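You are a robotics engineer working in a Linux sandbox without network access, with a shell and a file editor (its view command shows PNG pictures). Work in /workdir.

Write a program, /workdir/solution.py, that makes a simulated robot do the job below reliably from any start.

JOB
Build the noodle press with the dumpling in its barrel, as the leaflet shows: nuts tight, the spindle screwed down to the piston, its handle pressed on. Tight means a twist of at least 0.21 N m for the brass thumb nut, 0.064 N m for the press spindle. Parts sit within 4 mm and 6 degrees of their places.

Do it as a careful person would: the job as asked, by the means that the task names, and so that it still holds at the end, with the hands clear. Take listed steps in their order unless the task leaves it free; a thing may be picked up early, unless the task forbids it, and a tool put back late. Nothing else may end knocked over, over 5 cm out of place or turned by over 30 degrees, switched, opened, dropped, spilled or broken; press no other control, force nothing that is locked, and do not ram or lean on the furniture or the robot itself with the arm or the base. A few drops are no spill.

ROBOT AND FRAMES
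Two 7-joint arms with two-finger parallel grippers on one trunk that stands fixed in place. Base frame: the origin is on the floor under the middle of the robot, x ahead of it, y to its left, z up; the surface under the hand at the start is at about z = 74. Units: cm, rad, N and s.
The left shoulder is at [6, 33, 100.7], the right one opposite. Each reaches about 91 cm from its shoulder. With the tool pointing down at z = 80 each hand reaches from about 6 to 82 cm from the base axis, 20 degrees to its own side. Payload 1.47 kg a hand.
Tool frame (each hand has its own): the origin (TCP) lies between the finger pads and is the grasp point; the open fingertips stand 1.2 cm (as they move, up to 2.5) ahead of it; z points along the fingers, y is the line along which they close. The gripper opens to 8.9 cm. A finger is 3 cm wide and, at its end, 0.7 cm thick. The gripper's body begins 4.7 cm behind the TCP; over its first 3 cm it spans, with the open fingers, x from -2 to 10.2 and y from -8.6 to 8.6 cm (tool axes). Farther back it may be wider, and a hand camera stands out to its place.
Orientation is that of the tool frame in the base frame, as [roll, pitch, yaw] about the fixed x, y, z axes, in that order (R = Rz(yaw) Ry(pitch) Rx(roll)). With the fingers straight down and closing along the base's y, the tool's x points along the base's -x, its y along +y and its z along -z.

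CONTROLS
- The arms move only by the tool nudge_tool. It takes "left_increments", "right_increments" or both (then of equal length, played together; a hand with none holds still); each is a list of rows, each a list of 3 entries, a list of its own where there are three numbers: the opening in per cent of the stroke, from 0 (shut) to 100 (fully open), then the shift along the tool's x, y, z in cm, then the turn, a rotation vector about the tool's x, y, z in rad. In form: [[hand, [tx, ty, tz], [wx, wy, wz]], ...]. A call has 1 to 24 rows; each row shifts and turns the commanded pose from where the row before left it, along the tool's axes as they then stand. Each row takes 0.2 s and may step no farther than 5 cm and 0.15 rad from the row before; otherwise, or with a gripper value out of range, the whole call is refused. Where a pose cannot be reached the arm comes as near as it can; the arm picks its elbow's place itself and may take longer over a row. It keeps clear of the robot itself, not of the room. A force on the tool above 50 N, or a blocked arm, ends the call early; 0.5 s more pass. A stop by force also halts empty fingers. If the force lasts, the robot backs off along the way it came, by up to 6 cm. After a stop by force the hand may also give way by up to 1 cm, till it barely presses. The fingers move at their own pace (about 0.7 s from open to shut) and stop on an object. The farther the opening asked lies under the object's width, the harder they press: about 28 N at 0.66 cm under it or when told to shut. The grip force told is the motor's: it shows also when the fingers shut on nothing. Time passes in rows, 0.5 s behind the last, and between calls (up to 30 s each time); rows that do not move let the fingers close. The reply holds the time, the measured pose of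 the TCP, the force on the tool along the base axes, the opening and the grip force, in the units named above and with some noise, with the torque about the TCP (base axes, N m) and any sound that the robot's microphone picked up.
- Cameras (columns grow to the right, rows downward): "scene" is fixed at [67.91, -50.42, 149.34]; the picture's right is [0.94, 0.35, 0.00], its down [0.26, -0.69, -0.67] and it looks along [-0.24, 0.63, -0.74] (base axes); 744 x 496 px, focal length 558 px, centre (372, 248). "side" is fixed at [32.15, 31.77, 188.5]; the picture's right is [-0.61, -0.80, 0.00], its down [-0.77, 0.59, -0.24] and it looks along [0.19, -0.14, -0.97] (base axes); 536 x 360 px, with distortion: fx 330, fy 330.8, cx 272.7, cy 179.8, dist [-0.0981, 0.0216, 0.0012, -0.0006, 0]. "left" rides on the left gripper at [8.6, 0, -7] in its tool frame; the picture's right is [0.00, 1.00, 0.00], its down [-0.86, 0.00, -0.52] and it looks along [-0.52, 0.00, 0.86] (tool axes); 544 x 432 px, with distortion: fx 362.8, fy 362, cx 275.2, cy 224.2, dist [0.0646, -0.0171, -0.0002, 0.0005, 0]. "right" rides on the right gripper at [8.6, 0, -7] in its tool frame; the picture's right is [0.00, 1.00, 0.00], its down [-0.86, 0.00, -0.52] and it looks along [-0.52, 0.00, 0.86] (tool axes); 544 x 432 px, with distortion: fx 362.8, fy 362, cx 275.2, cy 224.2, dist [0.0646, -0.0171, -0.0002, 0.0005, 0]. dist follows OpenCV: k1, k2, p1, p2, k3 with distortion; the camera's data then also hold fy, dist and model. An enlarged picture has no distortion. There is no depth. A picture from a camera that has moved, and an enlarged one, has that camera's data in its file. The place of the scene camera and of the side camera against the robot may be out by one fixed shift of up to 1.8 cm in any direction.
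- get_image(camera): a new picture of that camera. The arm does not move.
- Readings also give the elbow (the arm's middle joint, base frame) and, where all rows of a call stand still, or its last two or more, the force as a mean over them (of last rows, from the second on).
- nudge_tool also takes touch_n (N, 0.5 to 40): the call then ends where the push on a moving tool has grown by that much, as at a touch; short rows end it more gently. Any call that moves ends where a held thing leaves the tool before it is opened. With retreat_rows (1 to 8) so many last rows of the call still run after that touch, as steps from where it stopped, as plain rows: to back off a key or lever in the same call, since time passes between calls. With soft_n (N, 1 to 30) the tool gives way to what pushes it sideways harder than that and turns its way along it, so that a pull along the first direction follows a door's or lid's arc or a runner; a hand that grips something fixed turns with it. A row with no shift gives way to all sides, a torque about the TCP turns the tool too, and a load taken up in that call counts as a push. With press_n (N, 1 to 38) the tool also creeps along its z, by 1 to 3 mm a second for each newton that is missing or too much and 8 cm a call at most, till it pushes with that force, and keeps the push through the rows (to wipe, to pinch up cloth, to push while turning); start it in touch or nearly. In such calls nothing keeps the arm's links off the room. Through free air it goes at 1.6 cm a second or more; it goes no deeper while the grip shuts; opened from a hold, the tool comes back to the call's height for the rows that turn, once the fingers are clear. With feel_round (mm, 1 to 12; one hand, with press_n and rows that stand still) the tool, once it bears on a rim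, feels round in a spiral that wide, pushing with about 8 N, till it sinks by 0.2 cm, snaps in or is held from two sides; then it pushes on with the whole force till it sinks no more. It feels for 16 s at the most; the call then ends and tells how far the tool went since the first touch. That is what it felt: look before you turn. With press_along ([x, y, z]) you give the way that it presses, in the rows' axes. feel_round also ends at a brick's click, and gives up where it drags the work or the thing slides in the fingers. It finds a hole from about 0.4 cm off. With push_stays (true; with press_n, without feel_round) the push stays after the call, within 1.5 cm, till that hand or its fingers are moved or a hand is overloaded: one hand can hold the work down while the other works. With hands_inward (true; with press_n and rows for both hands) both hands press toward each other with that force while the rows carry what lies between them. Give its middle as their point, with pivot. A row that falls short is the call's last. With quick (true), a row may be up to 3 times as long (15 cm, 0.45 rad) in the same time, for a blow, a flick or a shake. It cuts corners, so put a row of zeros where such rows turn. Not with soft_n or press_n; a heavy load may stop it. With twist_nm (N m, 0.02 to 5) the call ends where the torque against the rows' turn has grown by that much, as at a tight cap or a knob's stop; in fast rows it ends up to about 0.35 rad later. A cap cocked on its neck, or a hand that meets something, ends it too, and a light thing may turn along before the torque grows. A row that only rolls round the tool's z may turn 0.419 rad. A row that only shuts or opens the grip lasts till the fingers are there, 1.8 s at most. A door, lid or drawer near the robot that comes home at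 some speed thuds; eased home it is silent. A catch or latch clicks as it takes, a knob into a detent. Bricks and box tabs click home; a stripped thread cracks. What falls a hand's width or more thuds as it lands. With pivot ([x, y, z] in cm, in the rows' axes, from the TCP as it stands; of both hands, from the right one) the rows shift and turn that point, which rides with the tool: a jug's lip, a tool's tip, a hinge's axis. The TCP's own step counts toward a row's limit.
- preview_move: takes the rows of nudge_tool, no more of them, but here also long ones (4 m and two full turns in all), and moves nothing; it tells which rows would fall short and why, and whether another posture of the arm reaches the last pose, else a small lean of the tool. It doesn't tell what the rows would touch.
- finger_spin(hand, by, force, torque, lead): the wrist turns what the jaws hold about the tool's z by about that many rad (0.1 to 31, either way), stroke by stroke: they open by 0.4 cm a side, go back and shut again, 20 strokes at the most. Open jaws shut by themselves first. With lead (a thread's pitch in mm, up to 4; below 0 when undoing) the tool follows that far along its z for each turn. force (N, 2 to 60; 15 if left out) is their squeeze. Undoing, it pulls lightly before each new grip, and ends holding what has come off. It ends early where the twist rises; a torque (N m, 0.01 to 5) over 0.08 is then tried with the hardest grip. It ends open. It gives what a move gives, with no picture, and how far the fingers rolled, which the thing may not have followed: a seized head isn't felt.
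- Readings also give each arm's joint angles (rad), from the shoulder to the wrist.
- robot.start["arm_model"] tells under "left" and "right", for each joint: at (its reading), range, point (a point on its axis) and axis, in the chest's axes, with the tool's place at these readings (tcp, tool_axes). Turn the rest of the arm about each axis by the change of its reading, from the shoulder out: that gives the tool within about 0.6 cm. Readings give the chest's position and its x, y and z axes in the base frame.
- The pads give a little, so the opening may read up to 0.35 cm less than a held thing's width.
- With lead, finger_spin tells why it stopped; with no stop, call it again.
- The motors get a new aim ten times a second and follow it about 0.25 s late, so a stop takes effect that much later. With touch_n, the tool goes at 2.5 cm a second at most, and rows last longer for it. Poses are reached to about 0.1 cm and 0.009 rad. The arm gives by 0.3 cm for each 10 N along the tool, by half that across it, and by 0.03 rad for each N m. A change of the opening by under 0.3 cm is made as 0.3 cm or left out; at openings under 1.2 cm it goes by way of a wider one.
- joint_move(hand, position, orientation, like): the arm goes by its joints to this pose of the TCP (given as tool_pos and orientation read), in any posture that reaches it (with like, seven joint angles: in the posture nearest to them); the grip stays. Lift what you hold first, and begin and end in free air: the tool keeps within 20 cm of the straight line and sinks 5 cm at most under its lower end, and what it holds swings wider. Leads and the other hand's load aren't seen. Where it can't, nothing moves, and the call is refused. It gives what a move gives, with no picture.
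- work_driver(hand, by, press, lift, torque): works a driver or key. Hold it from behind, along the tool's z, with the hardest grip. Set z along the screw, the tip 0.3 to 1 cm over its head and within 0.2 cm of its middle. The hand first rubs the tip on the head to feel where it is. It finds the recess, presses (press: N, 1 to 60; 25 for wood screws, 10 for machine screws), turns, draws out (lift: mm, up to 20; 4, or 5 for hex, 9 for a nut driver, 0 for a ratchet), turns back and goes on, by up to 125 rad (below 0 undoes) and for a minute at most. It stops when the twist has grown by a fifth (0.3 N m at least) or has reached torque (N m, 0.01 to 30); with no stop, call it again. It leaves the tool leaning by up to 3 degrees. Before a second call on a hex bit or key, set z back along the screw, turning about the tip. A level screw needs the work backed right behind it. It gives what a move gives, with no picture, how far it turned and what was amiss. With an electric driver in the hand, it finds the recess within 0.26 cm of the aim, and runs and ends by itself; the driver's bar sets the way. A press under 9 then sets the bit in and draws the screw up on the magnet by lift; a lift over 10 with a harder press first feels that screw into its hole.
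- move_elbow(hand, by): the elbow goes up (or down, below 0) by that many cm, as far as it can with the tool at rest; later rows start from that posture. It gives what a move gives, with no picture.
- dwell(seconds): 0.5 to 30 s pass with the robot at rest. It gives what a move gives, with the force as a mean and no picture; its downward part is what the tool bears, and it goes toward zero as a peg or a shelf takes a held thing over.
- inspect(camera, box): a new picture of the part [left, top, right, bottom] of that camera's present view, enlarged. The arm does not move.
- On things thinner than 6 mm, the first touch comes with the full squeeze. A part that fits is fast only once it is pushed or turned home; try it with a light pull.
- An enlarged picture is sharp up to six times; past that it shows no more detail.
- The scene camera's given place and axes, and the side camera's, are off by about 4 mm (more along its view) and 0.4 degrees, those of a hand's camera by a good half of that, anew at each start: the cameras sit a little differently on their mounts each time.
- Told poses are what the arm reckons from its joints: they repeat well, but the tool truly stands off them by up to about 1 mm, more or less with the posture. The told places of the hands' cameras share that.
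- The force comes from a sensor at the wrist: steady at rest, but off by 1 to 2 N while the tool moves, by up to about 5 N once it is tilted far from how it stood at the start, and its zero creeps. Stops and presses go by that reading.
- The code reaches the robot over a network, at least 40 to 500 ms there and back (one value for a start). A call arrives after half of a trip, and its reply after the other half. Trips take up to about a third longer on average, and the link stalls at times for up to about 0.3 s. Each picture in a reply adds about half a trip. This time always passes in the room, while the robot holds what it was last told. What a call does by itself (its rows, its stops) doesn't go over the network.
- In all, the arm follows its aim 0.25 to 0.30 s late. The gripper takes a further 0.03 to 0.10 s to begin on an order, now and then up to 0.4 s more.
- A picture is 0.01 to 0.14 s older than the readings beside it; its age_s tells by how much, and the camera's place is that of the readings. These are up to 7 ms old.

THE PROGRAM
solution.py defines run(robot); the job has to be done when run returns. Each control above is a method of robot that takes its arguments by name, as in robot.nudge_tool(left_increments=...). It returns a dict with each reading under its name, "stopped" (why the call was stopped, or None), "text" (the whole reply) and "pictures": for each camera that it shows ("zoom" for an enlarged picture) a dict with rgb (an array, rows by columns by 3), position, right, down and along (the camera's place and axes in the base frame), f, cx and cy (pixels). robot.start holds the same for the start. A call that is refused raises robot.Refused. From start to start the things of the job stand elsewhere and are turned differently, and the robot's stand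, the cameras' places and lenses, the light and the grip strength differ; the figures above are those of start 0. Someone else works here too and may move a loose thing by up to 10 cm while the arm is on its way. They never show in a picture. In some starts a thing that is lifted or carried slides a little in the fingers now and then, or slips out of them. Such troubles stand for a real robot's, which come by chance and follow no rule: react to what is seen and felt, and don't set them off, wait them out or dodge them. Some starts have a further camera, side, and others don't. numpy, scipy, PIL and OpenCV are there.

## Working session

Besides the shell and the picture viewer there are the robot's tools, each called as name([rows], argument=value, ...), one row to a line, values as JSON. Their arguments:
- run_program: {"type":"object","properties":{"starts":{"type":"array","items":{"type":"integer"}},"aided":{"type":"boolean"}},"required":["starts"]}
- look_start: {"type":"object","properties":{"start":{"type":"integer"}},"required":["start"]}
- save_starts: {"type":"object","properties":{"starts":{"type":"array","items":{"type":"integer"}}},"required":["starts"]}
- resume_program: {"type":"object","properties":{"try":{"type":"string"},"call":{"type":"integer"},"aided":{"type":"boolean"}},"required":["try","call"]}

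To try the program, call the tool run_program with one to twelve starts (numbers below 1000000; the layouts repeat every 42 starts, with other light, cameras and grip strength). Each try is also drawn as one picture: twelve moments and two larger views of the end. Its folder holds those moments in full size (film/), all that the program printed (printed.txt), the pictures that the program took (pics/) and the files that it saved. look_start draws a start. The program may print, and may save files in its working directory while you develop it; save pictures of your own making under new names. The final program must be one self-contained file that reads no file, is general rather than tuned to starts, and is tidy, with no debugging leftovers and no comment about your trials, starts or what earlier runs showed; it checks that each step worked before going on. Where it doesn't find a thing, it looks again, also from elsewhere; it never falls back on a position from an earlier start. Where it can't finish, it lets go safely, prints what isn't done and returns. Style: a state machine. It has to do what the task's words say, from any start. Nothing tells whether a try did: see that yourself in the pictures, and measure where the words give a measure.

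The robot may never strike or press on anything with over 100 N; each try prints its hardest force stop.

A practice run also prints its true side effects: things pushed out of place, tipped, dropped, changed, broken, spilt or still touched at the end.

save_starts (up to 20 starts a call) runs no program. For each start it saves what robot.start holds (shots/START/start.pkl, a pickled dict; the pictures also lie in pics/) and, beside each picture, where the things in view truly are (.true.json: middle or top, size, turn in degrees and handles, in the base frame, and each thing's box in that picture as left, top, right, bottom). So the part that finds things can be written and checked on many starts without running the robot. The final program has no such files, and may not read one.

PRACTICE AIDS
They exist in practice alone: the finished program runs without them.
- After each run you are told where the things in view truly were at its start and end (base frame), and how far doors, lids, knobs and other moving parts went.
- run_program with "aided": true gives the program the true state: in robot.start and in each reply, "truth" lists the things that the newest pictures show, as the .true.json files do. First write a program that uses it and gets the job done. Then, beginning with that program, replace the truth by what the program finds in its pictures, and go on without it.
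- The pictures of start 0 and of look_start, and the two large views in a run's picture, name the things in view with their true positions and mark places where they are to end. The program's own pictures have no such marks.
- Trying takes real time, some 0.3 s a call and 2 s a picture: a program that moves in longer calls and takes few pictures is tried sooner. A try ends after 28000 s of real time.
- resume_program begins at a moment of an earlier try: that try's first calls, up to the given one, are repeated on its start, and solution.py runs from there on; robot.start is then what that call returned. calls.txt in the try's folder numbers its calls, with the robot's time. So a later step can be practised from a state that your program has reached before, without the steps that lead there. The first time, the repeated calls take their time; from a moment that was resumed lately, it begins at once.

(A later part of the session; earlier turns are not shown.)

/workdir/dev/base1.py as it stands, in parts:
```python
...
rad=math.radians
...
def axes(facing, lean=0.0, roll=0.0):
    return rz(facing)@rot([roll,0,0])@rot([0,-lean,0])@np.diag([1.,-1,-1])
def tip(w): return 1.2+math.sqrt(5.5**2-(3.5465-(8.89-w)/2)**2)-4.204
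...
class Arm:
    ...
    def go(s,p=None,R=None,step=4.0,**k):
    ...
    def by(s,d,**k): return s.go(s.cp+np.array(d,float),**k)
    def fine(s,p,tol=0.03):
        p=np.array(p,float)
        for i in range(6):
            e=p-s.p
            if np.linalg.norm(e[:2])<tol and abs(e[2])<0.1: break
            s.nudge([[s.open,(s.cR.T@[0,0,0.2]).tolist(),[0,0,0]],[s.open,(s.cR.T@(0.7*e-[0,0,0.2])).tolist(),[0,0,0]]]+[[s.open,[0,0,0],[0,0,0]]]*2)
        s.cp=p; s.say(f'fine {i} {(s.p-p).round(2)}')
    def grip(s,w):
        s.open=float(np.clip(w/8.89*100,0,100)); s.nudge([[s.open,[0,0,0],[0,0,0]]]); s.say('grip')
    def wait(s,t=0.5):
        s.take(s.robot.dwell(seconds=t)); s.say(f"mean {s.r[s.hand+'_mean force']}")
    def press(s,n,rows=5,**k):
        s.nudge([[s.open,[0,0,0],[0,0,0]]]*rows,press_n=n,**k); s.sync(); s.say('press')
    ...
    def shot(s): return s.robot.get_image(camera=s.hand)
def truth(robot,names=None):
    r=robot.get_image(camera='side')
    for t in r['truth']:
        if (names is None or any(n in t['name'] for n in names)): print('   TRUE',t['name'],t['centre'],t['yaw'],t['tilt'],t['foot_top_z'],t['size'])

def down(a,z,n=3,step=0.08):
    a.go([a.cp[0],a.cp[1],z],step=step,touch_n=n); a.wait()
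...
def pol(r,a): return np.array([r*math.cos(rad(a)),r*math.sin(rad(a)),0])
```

```bash
cd /workdir; ls; ls dev tools runs; cat dev/base1.py; cat dev/t5.py; cat runs/014_start0/calls.txt | tail -40
```

```text
dev
pics
runs
shots
solution.py
start0
tools
v
dev:
base0.py
base1.py
t1.py
t2.py
t3.py
t4.py
t5.py

runs:
004_start0
005_start0
006_start0
007_start0
008_start0
009_start0
010_start0
011_start0
012_start0
013_start0
014_start0

tools:
cam.py
kin.py
log.sh
mont.py
import math, time
import numpy as np
import cv2
from scipy.spatial.transform import Rotation as Rot
np.set_printoptions(suppress=True,precision=3,linewidth=200)
rad=math.radians
def unit(v):
    v=np.asarray(v,float); return v/np.linalg.norm(v)
def rot(v): return Rot.from_rotvec(v).as_matrix()
def rz(a): return rot([0,0,a])
def axes(facing, lean=0.0, roll=0.0):
    return rz(facing)@rot([roll,0,0])@rot([0,-lean,0])@np.diag([1.,-1,-1])
def tip(w): return 1.2+math.sqrt(5.5**2-(3.5465-(8.89-w)/2)**2)-4.204
CAM=np.array([8.6,0,-7]); ALONG=np.array([-0.516,0,0.856])
class Arm:
    def __init__(s,robot,hand):
        s.robot=robot; s.hand=hand; s.take(robot.start); s.sync()
        s.open=100 if s.r[hand+'_gripper_force']<3 and s.w>8.7 else (0 if s.r[hand+'_gripper_force']>3 else s.w/8.89*100)
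    def take(s,r):
        s.r=r
        s.p=np.array(r[s.hand+'_tool_pos']); s.R=Rot.from_euler('xyz',r[s.hand+'_orientation']).as_matrix()
        s.q=np.array(r[s.hand+'_joint angles']); s.f=np.array(r[s.hand+'_ft_force']); s.w=r[s.hand+'_width']
        s.t=np.array(r[s.hand+'_ft_torque']); s.g=r[s.hand+'_gripper_force']
        return r
    def sync(s): s.cp=s.p.copy(); s.cR=s.R.copy()
    def rows(s,p,R,step=4.0,turn=0.14):
        d=np.asarray(p)-s.cp
        D=R@s.cR.T
        yaw=math.atan2(D[1,0]-D[0,1],D[0,0]+D[1,1])
        sg=1 if s.hand=='left' else -1
        az=lambda x: math.atan2(x[1]-33*sg,x[0]-6)
        if abs(yaw)>0.3:
            end=sg*(s.q[6]+(s.q[4]*math.cos(s.q[5]) if 0 else 0))+yaw-(az(p)-az(s.cp))
            if abs(end)>math.pi: yaw-=math.copysign(2*math.pi,end)
        rest=Rot.from_matrix(s.cR.T@rz(-yaw)@R).as_rotvec()
        n=max(1,int(math.ceil(max(np.linalg.norm(d)/step,(abs(yaw)+np.linalg.norm(rest))/turn)-1e-6)))
        out=[];Rc=s.cR
        for i in range(1,n+1):
            Rn=rz(yaw*i/n)@s.cR@rot(rest*i/n)
            out.append([s.open,(Rc.T@d/n).tolist(),Rot.from_matrix(Rc.T@Rn).as_rotvec().tolist()]); Rc=Rn
        return out
    def nudge(s,rows,**k):
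        return s.take(s.robot.nudge_tool(**{s.hand+'_increments':rows},**k))
    def extra(s):
        return [l for l in s.r['text'].split('\n') if not l.startswith(('clock','left_','right_','chest','left joints','right joints'))]
    def say(s,what):
        print(f"[{s.r['clock']}]",s.hand,what,'p',s.p,'f',s.f,'t',s.t,'w',s.w,'g',s.g,s.r['stopped'] or '',s.extra() or '')
    def go(s,p=None,R=None,step=4.0,**k):
        p=s.cp.copy() if p is None else np.array(p,float); R=s.cR.copy() if R is None else R
        rows=s.rows(p,R,step)
        for i in range(0,len(rows),24):
            r=s.nudge(rows[i:i+24],**k)
            if r['stopped']: break
        e=s.p-p; er=Rot.from_matrix(R.T@s.R).as_rotvec()
        if r['stopped'] or k or np.linalg.norm(e)>0.3 or np.linalg.norm(er)>0.02: s.sync()
        else: s.cp,s.cR=p,R
        s.say(f'go err {e.round(2)} {er.round(3)} q {s.q.round(2)}')
        return r
    def by(s,d,**k): return s.go(s.cp+np.array(d,float),**k)
    def fine(s,p,tol=0.03):
        p=np.array(p,float)
        for i in range(6):
            e=p-s.p
            if np.linalg.norm(e[:2])<tol and abs(e[2])<0.1: break
            s.nudge([[s.open,(s.cR.T@[0,0,0.2]).tolist(),[0,0,0]],[s.open,(s.cR.T@(0.7*e-[0,0,0.2])).tolist(),[0,0,0]]]+[[s.open,[0,0,0],[0,0,0]]]*2)
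        s.cp=p; s.say(f'fine {i} {(s.p-p).round(2)}')
    def grip(s,w):
        s.open=float(np.clip(w/8.89*100,0,100)); s.nudge([[s.open,[0,0,0],[0,0,0]]]); s.say('grip')
    def wait(s,t=0.5):
        s.take(s.robot.dwell(seconds=t)); s.say(f"mean {s.r[s.hand+'_mean force']}")
    def press(s,n,rows=5,**k):
        s.nudge([[s.open,[0,0,0],[0,0,0]]]*rows,press_n=n,**k); s.sync(); s.say('press')
    def aim(s,target,facing,dist,lean=0.0,**k):
        R=axes(facing,lean)
        return s.go(np.array(target)-R@ALONG*dist-R@CAM,R,**k)
    def zoom(s,P,half=40):
        c=s.p+s.R@CAM; d=s.R.T@(np.array(P)-c); z=d@ALONG
        u=275+363*d[1]/z; v=224+362*(d@[-0.856,0,-0.516])/z
        u=np.clip(u,half*1.26,544-half*1.26); v=np.clip(v,half,432-half)
        return s.robot.inspect(camera=s.hand,box=[int(u-half*1.26),int(v-half),int(u+half*1.26),int(v+half)])
    def shot(s): return s.robot.get_image(camera=s.hand)
def truth(robot,names=None):
    r=robot.get_image(camera='side')
    for t in r['truth']:
        if (names is None or any(n in t['name'] for n in names)): print('   TRUE',t['name'],t['centre'],t['yaw'],t['tilt'],t['foot_top_z'],t['size'])

def down(a,z,n=3,step=0.08):
    a.go([a.cp[0],a.cp[1],z],step=step,touch_n=n); a.wait()
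def jm(a,p,R,like):
    a.take(a.robot.joint_move(hand=a.hand,position=list(map(float,p)),orientation=Rot.from_matrix(R).as_euler('xyz').tolist(),like=like)); a.sync(); a.say(f'jm {a.q}')
def pol(r,a): return np.array([r*math.cos(rad(a)),r*math.sin(rad(a)),0])
def run(robot):
    L=Arm(robot,'left'); Q=Arm(robot,'right')
    F=np.array([61.2,25,0])
    jm(L,[45,45,105],axes(rad(60)),[-0.3,-0.2,0,2,0,1.3,0.7])
    L.grip(8.89)
    L.aim([61.2,25,95.4],rad(60),20); L.shot()
    L.aim([57.6,31.24,95.4],rad(60),18); L.zoom([57.6,31.24,95.4],36)
    P=np.array([52.4,68.5,0])-pol(1.8,-4)
    L.go([50,50,103],axes(rad(86)))
    L.aim(P+[0,0,75.2],rad(86),24); L.shot()
    L.grip(3.4)
    z=74.5+tip(2.5); G=P+pol(4.0,176)
    L.go(G+[0,0,z+3],axes(rad(86))); L.shot(); L.go(G+[0,0,z],step=0.5,touch_n=5)
    L.grip(0); L.wait(); L.shot()
    L.by([0,0,1],step=0.3); L.wait(); truth(robot,['plate'])
    L.by([0,0,3],step=1); L.wait(); truth(robot,['plate']); L.shot()
    L.go([48,55,101]); L.go(F+pol(3.93,180)+[0,0,100.5],axes(rad(90))); L.wait(); truth(robot,['plate']); L.shot()
80 124.2 s nudge_tool
81 125.6 s nudge_tool
82 127.1 s nudge_tool
83 132.5 s nudge_tool
84 134.3 s nudge_tool
85 135.4 s dwell
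86 137.7 s nudge_tool
87 139.7 s nudge_tool
88 141.3 s nudge_tool
89 142.3 s nudge_tool
90 142.4 s get_image
91 145.7 s nudge_tool
92 150.8 s joint_move
93 152.2 s nudge_tool
94 154.2 s nudge_tool
95 154.3 s get_image
96 155.4 s nudge_tool
97 155.6 s inspect
98 157.2 s nudge_tool
99 159.3 s nudge_tool
100 159.4 s get_image
101 161.1 s nudge_tool
102 162.3 s nudge_tool
103 162.4 s get_image
104 164.3 s nudge_tool
105 165.3 s nudge_tool
106 166.4 s dwell
107 166.5 s get_image
108 168.0 s nudge_tool
109 169.2 s dwell
110 169.3 s get_image
111 170.6 s nudge_tool
112 171.7 s dwell
113 171.8 s get_image
114 172.0 s get_image
115 174.2 s nudge_tool
116 176.6 s nudge_tool
117 177.7 s dwell
118 177.8 s get_image
119 178.0 s get_image
```

```bash
cd /workdir; cat dev/t4.py; cat tools/kin.py; cat tools/cam.py; cat tools/mont.py; cat tools/log.sh; ls runs/014_start0/pics
```

```text
def run(robot):
    L=Arm(robot,'left'); Q=Arm(robot,'right')
    F=np.array([61.2,25,0])
    # dish
    D=np.array([49.5,48.2,0])
    L.go([50,40,100],axes(rad(-90)))
    R=axes(rad(-90),0,rad(-31.7)); print(R[:,2])
    if R[0,2]<0: R=axes(rad(-90),0,rad(31.7))
    g=np.array([-4.65+0.1,0,75.25])-R[:,2]*2.45
    L.grip(1.3); L.go(D+g-R[:,2]*5,R); L.shot(); L.go(D+g,step=0.5,touch_n=5); L.shot(); L.grip(0); L.wait()
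    L.by([0,0,6],step=1); L.wait(); L.shot(); truth(robot,['dish'])
    L.go(F+g+[0,0,6]); L.go(F+g+[0,0,1.5]); L.shot(); down(L,g[2]); truth(robot,['dish'])
    L.grip(1.3); L.by(-R[:,2]*6,step=2); L.shot(); truth(robot,['dish'])
    L.go([45,48,103],axes(rad(70)))
    Q.go([50,-20,108],axes(rad(35),rad(20)))
    for y,fp,dy,ang in ((-8.5,35,0,0),(-1,15,30,120),(6.5,0,60,240)):
        R=axes(rad(fp),rad(45))
        G=np.array([72.2,y,90.0])
        Q.grip(3.0)
        Q.go(G-R[:,2]*7+[0,0,8],R); Q.go(G-R[:,2]*7)
        Q.go(G-R[:,2]*1.0,step=2); Q.grip(0); off=R.T@(G-Q.p)
        Q.by([0,0,4],step=1); Q.by([0,0,8])
        S=F+7.3*np.array([math.cos(rad(ang)),math.sin(rad(ang)),0]); R=axes(rad(fp+dy),rad(45))
        Q.go(S+[0,0,102]-R@off,R)
        Q.go(S+[0,0,93.2]-R@off); Q.fine(S+[0,0,93.2]-R@off)
        down(Q,Q.cp[2]-2.6)
        if Q.p[2]>92.5:
            Q.press(10,feel_round=3,press_along=(R.T@[0,0,-1]).tolist()); Q.wait()
        Q.press(15,rows=8,press_along=(R.T@[0,0,-1]).tolist())
        Q.grip(3.0); Q.by(-R[:,2]*7,step=2); Q.by([0,0,8])
        truth(robot,['leg'])
    Q.go([50,-20,108],axes(rad(35),rad(20)))
import numpy as np,pickle
from scipy.spatial.transform import Rotation as Rot
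def rodr(a,t):
    K=np.array([[0,-a[2],a[1]],[a[2],0,-a[0]],[-a[1],a[0],0]])
    return np.eye(3)+np.sin(t)*K+(1-np.cos(t))*K@K
class Kin:
    def __init__(s,start,hand):
        m=start['arm_model'][hand]
        s.at=np.array(m['at']); s.lim=np.array(m['range']); c=np.array(start['chest position'])
        s.pt=np.array(m['point'])+c; s.ax=np.array(m['axis']); s.ax/=np.linalg.norm(s.ax,axis=1)[:,None]
        s.tcp=np.array(m['tcp'])+c; s.R=np.array(m['tool_axes']).T
    def fk(s,q):
        R=np.eye(3);t=np.zeros(3);P=[];A=[]
        for i in range(7):
            P.append(R@s.pt[i]+t);A.append(R@s.ax[i])
            Ri=rodr(s.ax[i],q[i]-s.at[i]); t=t+R@(s.pt[i]-Ri@s.pt[i]); R=R@Ri
        return R@s.tcp+t,R@s.R,np.array(P),np.array(A)
    def ik(s,p,R,q0,it=150,margin=0.03):
        q=np.array(q0,float)
        for _ in range(it):
            x,Rx,P,A=s.fk(q)
            e=np.r_[(p-x)/30,Rot.from_matrix(R@Rx.T).as_rotvec()]
            if np.linalg.norm(e)<2e-4: return q,True
            J=np.r_[np.cross(A,x-P).T/30,A.T]
            free=np.ones(7)
            for k in range(3):
                Jf=J*free; dq=Jf.T@np.linalg.solve(Jf@Jf.T+1e-4*np.eye(6),e)
                dq*=min(1,0.25/np.abs(dq).max())
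                bad=((q+dq>s.lim[:,1]-margin)&(dq>0))|((q+dq<s.lim[:,0]+margin)&(dq<0))
                if not bad.any():break
                free[bad]=0
            q=np.clip(q+dq,s.lim[:,0]+margin,s.lim[:,1]-margin)
        return q,False
import json,numpy as np,cv2
from PIL import Image
def load(f):
    c=json.load(open(f.replace('.png','.json')))
    c['rgb']=np.array(Image.open(f).convert('RGB'))
    for k in('position','right','down','along'): c[k]=np.array(c[k])
    return c
def proj(c,P):
    d=np.asarray(P,float)-c['position']
    z=d@c['along']; x=d@c['right']/z; y=d@c['down']/z
    if 'dist' in c:
        k1,k2,p1,p2,k3=c['dist']; r2=x*x+y*y; g=1+k1*r2+k2*r2*r2
        x,y=x*g+2*p1*x*y+p2*(r2+2*x*x),y*g+p1*(r2+2*y*y)+2*p2*x*y
    return np.stack([c['f']*x+c['cx'],c.get('fy',c['f'])*y+c['cy']],-1)
def ray(c,u,v):
    return c['along']+c['right']*(u-c['cx'])/c['f']+c['down']*(v-c['cy'])/c['f']
def onz(c,u,v,z):
    r=ray(c,u,v); return c['position']+r*(z-c['position'][2])/r[2]
def onx(c,u,v,x):
    r=ray(c,u,v); return c['position']+r*(x-c['position'][0])/r[0]
def rect(c,o,a,b,half,n=600,grid=0.5):
    t=(np.arange(n)+.5-n/2)/n*2*half
    P=np.array(o)+t[None,:,None]*np.array(a)+t[:,None,None]*np.array(b)
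    uv=proj(c,P).astype(np.float32)
    im=cv2.remap(c['rgb'],uv[...,0],uv[...,1],cv2.INTER_LINEAR)
    k=-int(half/grid)
    while k*grid<=half:
        p=int(round(k*grid/half*n/2+n/2))
        L=14 if k%2==0 else 7
        cv2.line(im,(p,n//2-L//2),(p,n//2+L//2),(255,0,0),1); cv2.line(im,(n//2-L//2,p),(n//2+L//2,p),(255,0,0),1)
        k+=1
    return im
import sys
from PIL import Image, ImageDraw
def mont(files,out,cols,w=None,labels=None):
    ims=[Image.open(f).convert('RGB') if isinstance(f,str) else f for f in files]
    if w is None: w=ims[0].width
    ims=[i.resize((w,int(i.height*w/i.width)),Image.LANCZOS) for i in ims]
    h=max(i.height for i in ims)
    rows=(len(ims)+cols-1)//cols
    M=Image.new('RGB',(cols*w,rows*h))
    for k,i in enumerate(ims):
        if labels: ImageDraw.Draw(i).text((3,3),str(labels[k]),fill=(255,0,255))
        M.paste(i,((k%cols)*w,(k//cols)*h))
    M.save(out)
if __name__=='__main__':
    mont(sys.argv[4:],sys.argv[1],int(sys.argv[2]),int(sys.argv[3]),[ '/'.join(s.split('/')[-3:]) for s in sys.argv[4:]])
#!/bin/bash
sed -e 's/\["stopped in row.*//' -e "s/; the commanded pose now lies on the row's line, as far along as the tool got//" -e 's/the force on the tool changed by as much as was asked/TOUCH/' -e 's/  */ /g' runs/$1*/printed.txt
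120_left.json
120_left.png
122_zoom.json
122_zoom.png
126_left.json
126_left.png
129_left.json
129_left.png
133_left.json
133_left.png
137_side.json
137_side.png
140_side.json
140_side.png
141_left.json
141_left.png
146_side.json
146_side.png
147_left.json
147_left.png
```

```bash
cd /workdir; python3 tools/mont.py v/a.png 3 544 runs/014_start0/pics/{120_left,122_zoom,126_left,133_left,141_left,147_left}.png; tools/log.sh 014 | tail -40
```

```text
[150.8] left jm [-0.288 -0.244 -0.01 2.059 0.002 1.325 0.749] p [ 44.99 44.99 104.98] f [0.6 0. 0.1] t [0.01 0.08 0. ] w 1.29 g 0.0 
[152.2] left grip p [ 45. 44.98 105. ] f [ 0.5 -0.2 0.2] t [0.03 0.07 0. ] w 8.89 g 0.1 
[154.2] left go err [-0.01 -0.05 -0.03] [0.004 0.004 0. ] q [-0.05 0.31 0.21 1.39 -0.07 1.44 1.21] p [ 62.05 26.44 105.49] f [ 0. -0.2 0.7] t [0.02 0. 0. ] w 8.89 g 0.1 
[155.4] left go err [-0. -0.01 -0.11] [0.002 0.002 0. ] q [-0.13 0.14 0.17 1.67 -0.03 1.33 1.09] p [ 57.94 31.83 103.7 ] f [ 0.3 -0.4 0.3] t [0.05 0.05 0. ] w 8.89 g 0.1 
[157.2] left go err [-0.03 0.03 0.06] [-0.002 0. -0. ] q [-0.33 -0.03 -0.04 1.89 0. 1.28 1.13] p [ 49.97 50.03 103.06] f [ 0.3 -0.1 0.2] t [0.01 0.05 0. ] w 8.89 g 0.0 
[159.3] left go err [0.05 0.11 0.11] [-0.001 -0. 0.002] q [-0.61 0.5 -0.14 1.59 0.08 1.05 0.73] p [50.92 72.51 88.85] f [0.2 0.4 0.6] t [-0.06 0.02 0. ] w 8.89 g 0.0 
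[161.1] left grip p [50.85 72.48 88.81] f [0.1 0.2 0.1] t [-0.03 0.02 0. ] w 3.34 g 0.1 
[162.3] left go err [-0.01 0.09 0.08] [-0.002 0.004 0.002] q [-0.59 0.46 -0.14 1.94 0.09 0.74 0.71] p [46.6 68.99 80.06] f [ 0.2 -0.3 0.2] t [0.03 0.03 0.01] w 3.34 g 0.1 
[164.3] left go err [-0.02 0.12 0.1 ] [ 0. 0.002 -0. ] q [-0.6 0.52 -0.14 1.94 0.1 0.68 0.7 ] p [46.59 69.02 77.08] f [0.5 0.1 0.5] t [0. 0.08 0.01] w 3.34 g 0.0 
[165.3] left grip p [46.61 69.01 77.08] f [ 0.7 -0.3 0.2] t [ 0.02 0.01 -0.02] w 2.47 g 28.0 
[166.4] left mean [0.35, -0.53, 0.74] p [46.58 69.02 77.08] f [ 0.1 -0.6 0.9] t [-0.02 0.21 0.1 ] w 2.47 g 28.0 
[168.0] left go err [-0.01 0. -0.07] [ 0.004 -0. 0. ] q [-0.59 0.51 -0.14 1.94 0.1 0.71 0.71] p [46.58 69.02 78.01] f [ 0.4 -0.5 -4.6] t [ 0.07 0.22 -0.01] w 2.47 g 28.1 
[169.2] left mean [0.39, -0.28, -4.37] p [46.53 69.04 78.02] f [ 0.4 -0.2 -4.5] t [0.04 0.22 0. ] w 2.47 g 28.6 
 TRUE three-cornered plate [52.3, 68.6, 75.7] -94.0 0 [75.3, 76.1] [15.7, 14.0, 0.8]
[170.6] left go err [-0.06 -0.02 -0.05] [ 0.004 -0. 0. ] q [-0.58 0.45 -0.15 1.93 0.09 0.78 0.72] p [46.53 69. 81.03] f [ 0.4 0.2 -4.3] t [0. 0.23 0. ] w 2.47 g 27.8 
[171.7] left mean [0.32, 0.17, -4.33] p [46.53 68.99 81.05] f [ 0.2 0.2 -4.4] t [-0.01 0.21 0. ] w 2.47 g 26.9 
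 TRUE three-cornered plate [52.3, 68.6, 78.7] -94.0 0 [78.3, 79.2] [15.7, 14.0, 0.8]
[174.2] left go err [-0.05 -0.06 0. ] [ 0.004 -0. 0. ] q [-0.39 -0.01 -0.09 1.92 -0. 1.23 1.02] p [ 47.95 54.94 101. ] f [ 0.3 -0.2 -4.1] t [0.03 0.22 0. ] w 2.47 g 28.1 
[176.6] left go err [-0.04 -0.07 -0.08] [-0.001 -0. 0.003] q [-0.05 0.14 0.22 1.76 -0.03 1.24 1.75] p [ 57.23 24.93 100.42] f [-0.1 0. -3.6] t [0.01 0.18 0. ] w 2.47 g 28.4 
[177.7] left mean [0.42, -0.22, -4.13] p [ 57.23 24.96 100.38] f [ 0.5 -0.2 -4.2] t [0.04 0.24 0.01] w 2.47 g 27.8 
 TRUE three-cornered plate [63.0, 24.9, 98.1] -90.0 0 [97.6, 98.5] [15.7, 14.0, 0.8]
```

View /workdir/v/a.png

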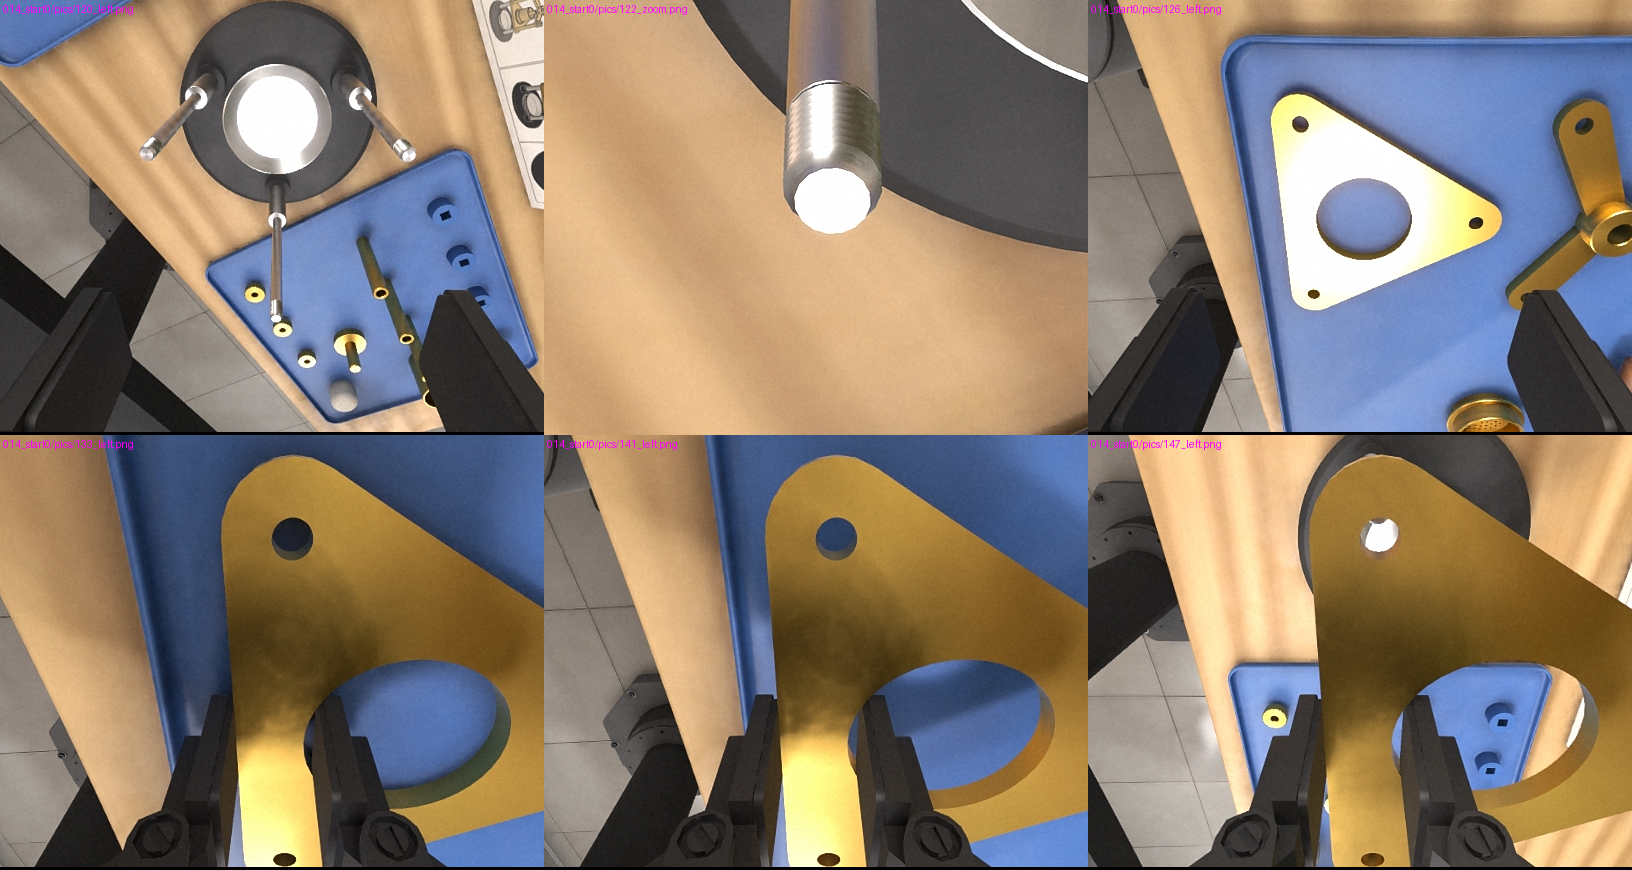

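View /workdir/start0/pics/000_scene.png

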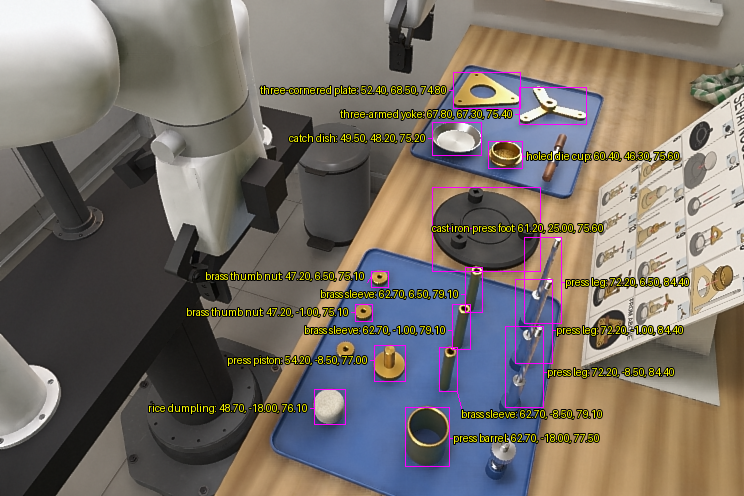

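```bash
cd /workdir; cat > dev/t6.py <<'EOF'
def run(robot):
    L=Arm(robot,'left'); Q=Arm(robot,'right')
    F=np.array([61.2,25,0])
    L.cp=F+pol(3.93,180)+[0,0,100.4]; L.cR=axes(rad(90))
    L.go(F+pol(3.93,180)+[0,0,98.7]); L.fine(L.cp); L.shot()
    down(L,96.8); L.shot(); truth(robot,['plate'])
    if L.p[2]>97.2:
        L.press(8,feel_round=3); L.wait(); truth(robot,['plate'])
    L.go([L.cp[0],L.cp[1],86.6],step=0.5,touch_n=5); L.wait(); L.shot()
    down(L,85.2); truth(robot,['plate','leg']); L.shot()
    L.grip(3.4); L.wait(); truth(robot,['plate','leg']); L.shot()
    L.go([L.cp[0],L.cp[1],101]); truth(robot,['plate','leg'])
EOF
cat dev/base1.py dev/t6.py > solution.py
```

```text
(no output)
```

resume_program(try="014_start0", call=119, aided=true)

```text
start 0: the program ran to its end; ended at 204 s after 21 calls; force stops 0; side effects: none; picture: runs/015_start0/film.png
truly, at the start (base frame, cm): cast iron press foot middle [61.2, 25.0, 75.6], turned -90.0 degrees; catch dish middle [49.5, 48.2, 75.2], turned -94.0 degrees; three-cornered plate middle [52.4, 68.5, 74.8], turned -94.0 degrees; three-armed yoke middle [67.8, 67.3, 75.4], turned -94.0 degrees; press leg middle [72.2, 6.5, 84.4], turned -90.0 degrees; brass sleeve middle [62.7, 6.5, 79.1], turned -90.0 degrees; press leg middle [72.2, -1.0, 84.4], turned -90.0 degrees; brass sleeve middle [62.7, -1.0, 79.1], turned -90.0 degrees; press leg middle [72.2, -8.5, 84.4], turned -90.0 degrees; brass sleeve middle [62.7, -8.5, 79.1], turned -90.0 degrees; holed die cup middle [60.4, 46.3, 75.6], turned -94.0 degrees; press barrel middle [62.7, -18.0, 77.5], turned -90.0 degrees; rice dumpling middle [48.7, -18.0, 76.1], turned -90.0 degrees; press piston middle [54.2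, -8.5, 77.0], turned -90.0 degrees; brass thumb nut middle [47.2, 6.5, 75.1], turned -90.0 degrees; brass thumb nut middle [47.2, -1.0, 75.1], turned -90.0 degrees
truly, at the end (base frame, cm): cast iron press foot middle [61.2, 25.0, 75.6], turned -90.0 degrees; catch dish middle [61.1, 25.1, 76.2], turned -96.0 degrees; three-cornered plate middle [63.0, 25.1, 83.6], turned -90.0 degrees; three-armed yoke middle [67.8, 67.3, 75.4], turned -94.0 degrees; press leg middle [57.6, 18.8, 85.4], turned -30.0 degrees; brass sleeve middle [62.7, 6.5, 79.1], turned -90.0 degrees; press leg middle [57.6, 31.2, 85.4], turned -60.0 degrees; brass sleeve middle [62.7, -1.0, 79.1], turned -90.0 degrees; press leg middle [68.4, 25.0, 85.4], turned -90.0 degrees; brass sleeve middle [62.7, -8.5, 79.1], turned -90.0 degrees; holed die cup middle [60.4, 46.3, 75.6], turned -94.0 degrees; press barrel middle [62.7, -18.0, 77.5], turned -90.0 degrees; rice dumpling middle [48.7, -18.0, 76.1], turned -90.0 degrees; press piston middle [54.2, -8.5, 77.0], turned -90.0 degrees; brass thumb nut middle [47.2, 6.5, 75.1], turned -90.0 degrees; brass thumb nut middle [47.2, -1.0, 75.1], turned -90.0 degrees
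] f [ 0.5 -0.4 -3.6] t [ 0.05  0.24 -0.01] w 2.47 g 28.3  
[188.5] left mean [0.35, -0.4, -3.99] p [57.29 25.05 96.69] f [ 0.4 -0.4 -3.9] t [0.06 0.22 0.  ] w 2.47 g 27.7  
   TRUE three-cornered plate [63.0, 25.0, 94.4] -90.0 0 [94.0, 94.9] [15.7, 14.0, 0.8]
[193.7] left go err [-0.05  0.05  0.02] [0. 0. 0.] q [-0.03  0.28  0.19  1.99 -0.07  0.88  1.77] p [57.25 25.09 86.62] f [ 0.3 -0.3 -4.1] t [0.04 0.2  0.  ] w 2.47 g 28.2  
[194.8] left mean [0.3, -0.54, -4.23] p [57.25 25.1  86.65] f [ 0.3 -0.6 -4.3] t [0.07 0.21 0.  ] w 2.47 g 27.9  
[198.3] left go err [ 0.03 -0.01  0.67] [-0.003  0.     0.   ] q [-0.03  0.29  0.19  2.   -0.08  0.85  1.78] p [57.28 25.08 85.87] f [ 0.5 -0.4 -3. ] t [0.   0.1  0.01] w 2.47 g 27.8 stopped in row 13 (left hand): the force on the tool changed by as much as was asked; the commanded pose now lies on the row's line, as far along as the tool got ["stopped in row 13 (left hand): the force on the tool changed by as much as was asked; the commanded pose now lies on the row's line, as far along as the tool got"]
[199.4] left mean [0.6, -0.6, -2.87] p [57.28 25.08 85.87] f [ 0.6 -0.6 -3. ] t [0.05 0.08 0.  ] w 2.47 g 28.3  
   TRUE three-cornered plate [63.0, 25.1, 83.6] -90.0 0 [83.2, 84.0] [15.7, 14.0, 0.8]
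   TRUE press leg [57.6, 18.8, 85.4] -30.0 0 [75.5, 95.4] [1.7, 1.7, 19.9]
   TRUE press leg [57.6, 31.2, 85.4] -60.0 0 [75.5, 95.4] [1.7, 1.7, 19.9]
   TRUE press leg [68.4, 25.0, 85.4] -90.0 0 [75.5, 95.4] [1.7, 1.7, 19.9]
[200.8] left grip p [57.28 25.08 85.89] f [ 0.5 -0.2  0. ] t [0.03 0.07 0.  ] w 3.46 g 0.0  
[201.9] left mean [0.43, -0.17, 0.04] p [57.27 25.08 85.87] f [ 0.3 -0.2  0. ] t [0.03 0.04 0.  ] w 3.46 g 0.0  
   TRUE three-cornered plate [63.0, 25.1, 83.6] -90.0 0 [83.2, 84.0] [15.7, 14.0, 0.8]
   TRUE press leg [57.6, 18.8, 85.4] -30.0 0 [75.5, 95.4] [1.7, 1.7, 19.9]
   TRUE press leg [57.6, 31.2, 85.4] -60.0 0 [75.5, 95.4] [1.7, 1.7, 19.9]
   TRUE press leg [68.4, 25.0, 85.4] -90.0 0 [75.5, 95.4] [1.7, 1.7, 19.9]
[203.6] left go err [-0.02  0.01 -0.01] [-0.002  0.    -0.   ] q [-0.02  0.14  0.19  1.75 -0.03  1.25  1.74] p [ 57.26  25.09 100.99] f [ 0.4  0.  -0.5] t [0.   0.06 0.  ] w 3.46 g 0.0  
   TRUE three-cornered plate [63.0, 25.1, 83.6] -90.0 0 [83.2, 84.0] [15.7, 14.0, 0.8]
   TRUE press leg [57.6, 18.8, 85.4] -30.0 0 [75.5, 95.4] [1.7, 1.7, 19.9]
   TRUE press leg [57.6, 31.2, 85.4] -60.0 0 [75.5, 95.4] [1.7, 1.7, 19.9]
   TRUE press leg [68.4, 25.0, 85.4] -90.0 0 [75.5, 95.4] [1.7, 1.7, 19.9]
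```

```bash
cd /workdir; tail -3 runs/015_start0/calls.txt; cat > dev/t7.py <<'EOF'
def pick(a,P,ztip,w,facing,wo,ask=0,above=10,names=None):
    z=ztip+tip(w); P=np.array([P[0],P[1],0.])
    a.grip(wo); a.go(P+[0,0,z+above],axes(rad(facing))); a.go(P+[0,0,z+3]); a.fine(P+[0,0,z+3]); a.shot(); a.go(P+[0,0,z],step=0.5,touch_n=6)
    a.grip(ask); a.wait(); a.shot(); a.by([0,0,1.5],step=0.5); a.wait(); a.shot()
    return z
def run(robot):
    L=Arm(robot,'left'); Q=Arm(robot,'right')
    F=np.array([61.2,25,0])
    L.go([58,40,102],axes(rad(60)))
    z=pick(L,[60.4,46.3],75.55,6.0,60,8.0); truth(robot,['cup'])
    L.go([60.4,46.3,101]); L.go(F+[0,0,101]); L.go(F+[0,0,z+9.6+1.0]); L.fine(L.cp); L.shot()
    down(L,z+8.0); truth(robot,['cup','plate']); L.shot()
    L.grip(7.2); L.wait(); L.go(F+[0,0,101]); truth(robot,['cup','plate']); L.shot()
    L.go([50,40,103])
    # barrel relay
    Q.go([60,-18,100],axes(rad(0)))
    z=pick(Q,[62.7,-18],77.6,5.4,0,7.5); truth(robot,['barrel'])
    Q.go([62.7,-18,92]); Q.go([54,4,92]); Q.go([54,4,z+0.8]); down(Q,z-0.5); Q.grip(7.5); Q.go([54,4,100]); Q.go([48,-25,103]); truth(robot,['barrel'])
    L.go([50,20,103],axes(rad(-60))); L.go([54,4,103])
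    z=pick(L,[54,4],77.6,5.4,-60,7.5); truth(robot,['barrel'])
    L.go([54,4,102]); L.go(F+[0,0,102]); L.go(F+[0,0,z+85.6-74.4+0.8]); L.fine(L.cp); L.shot()
    down(L,z+8.5); truth(robot,['cup','barrel']); L.shot()
EOF
cat dev/base1.py dev/t7.py > solution.py
```

```text
138 202.1 s get_image
139 203.6 s nudge_tool
140 203.7 s get_image
```

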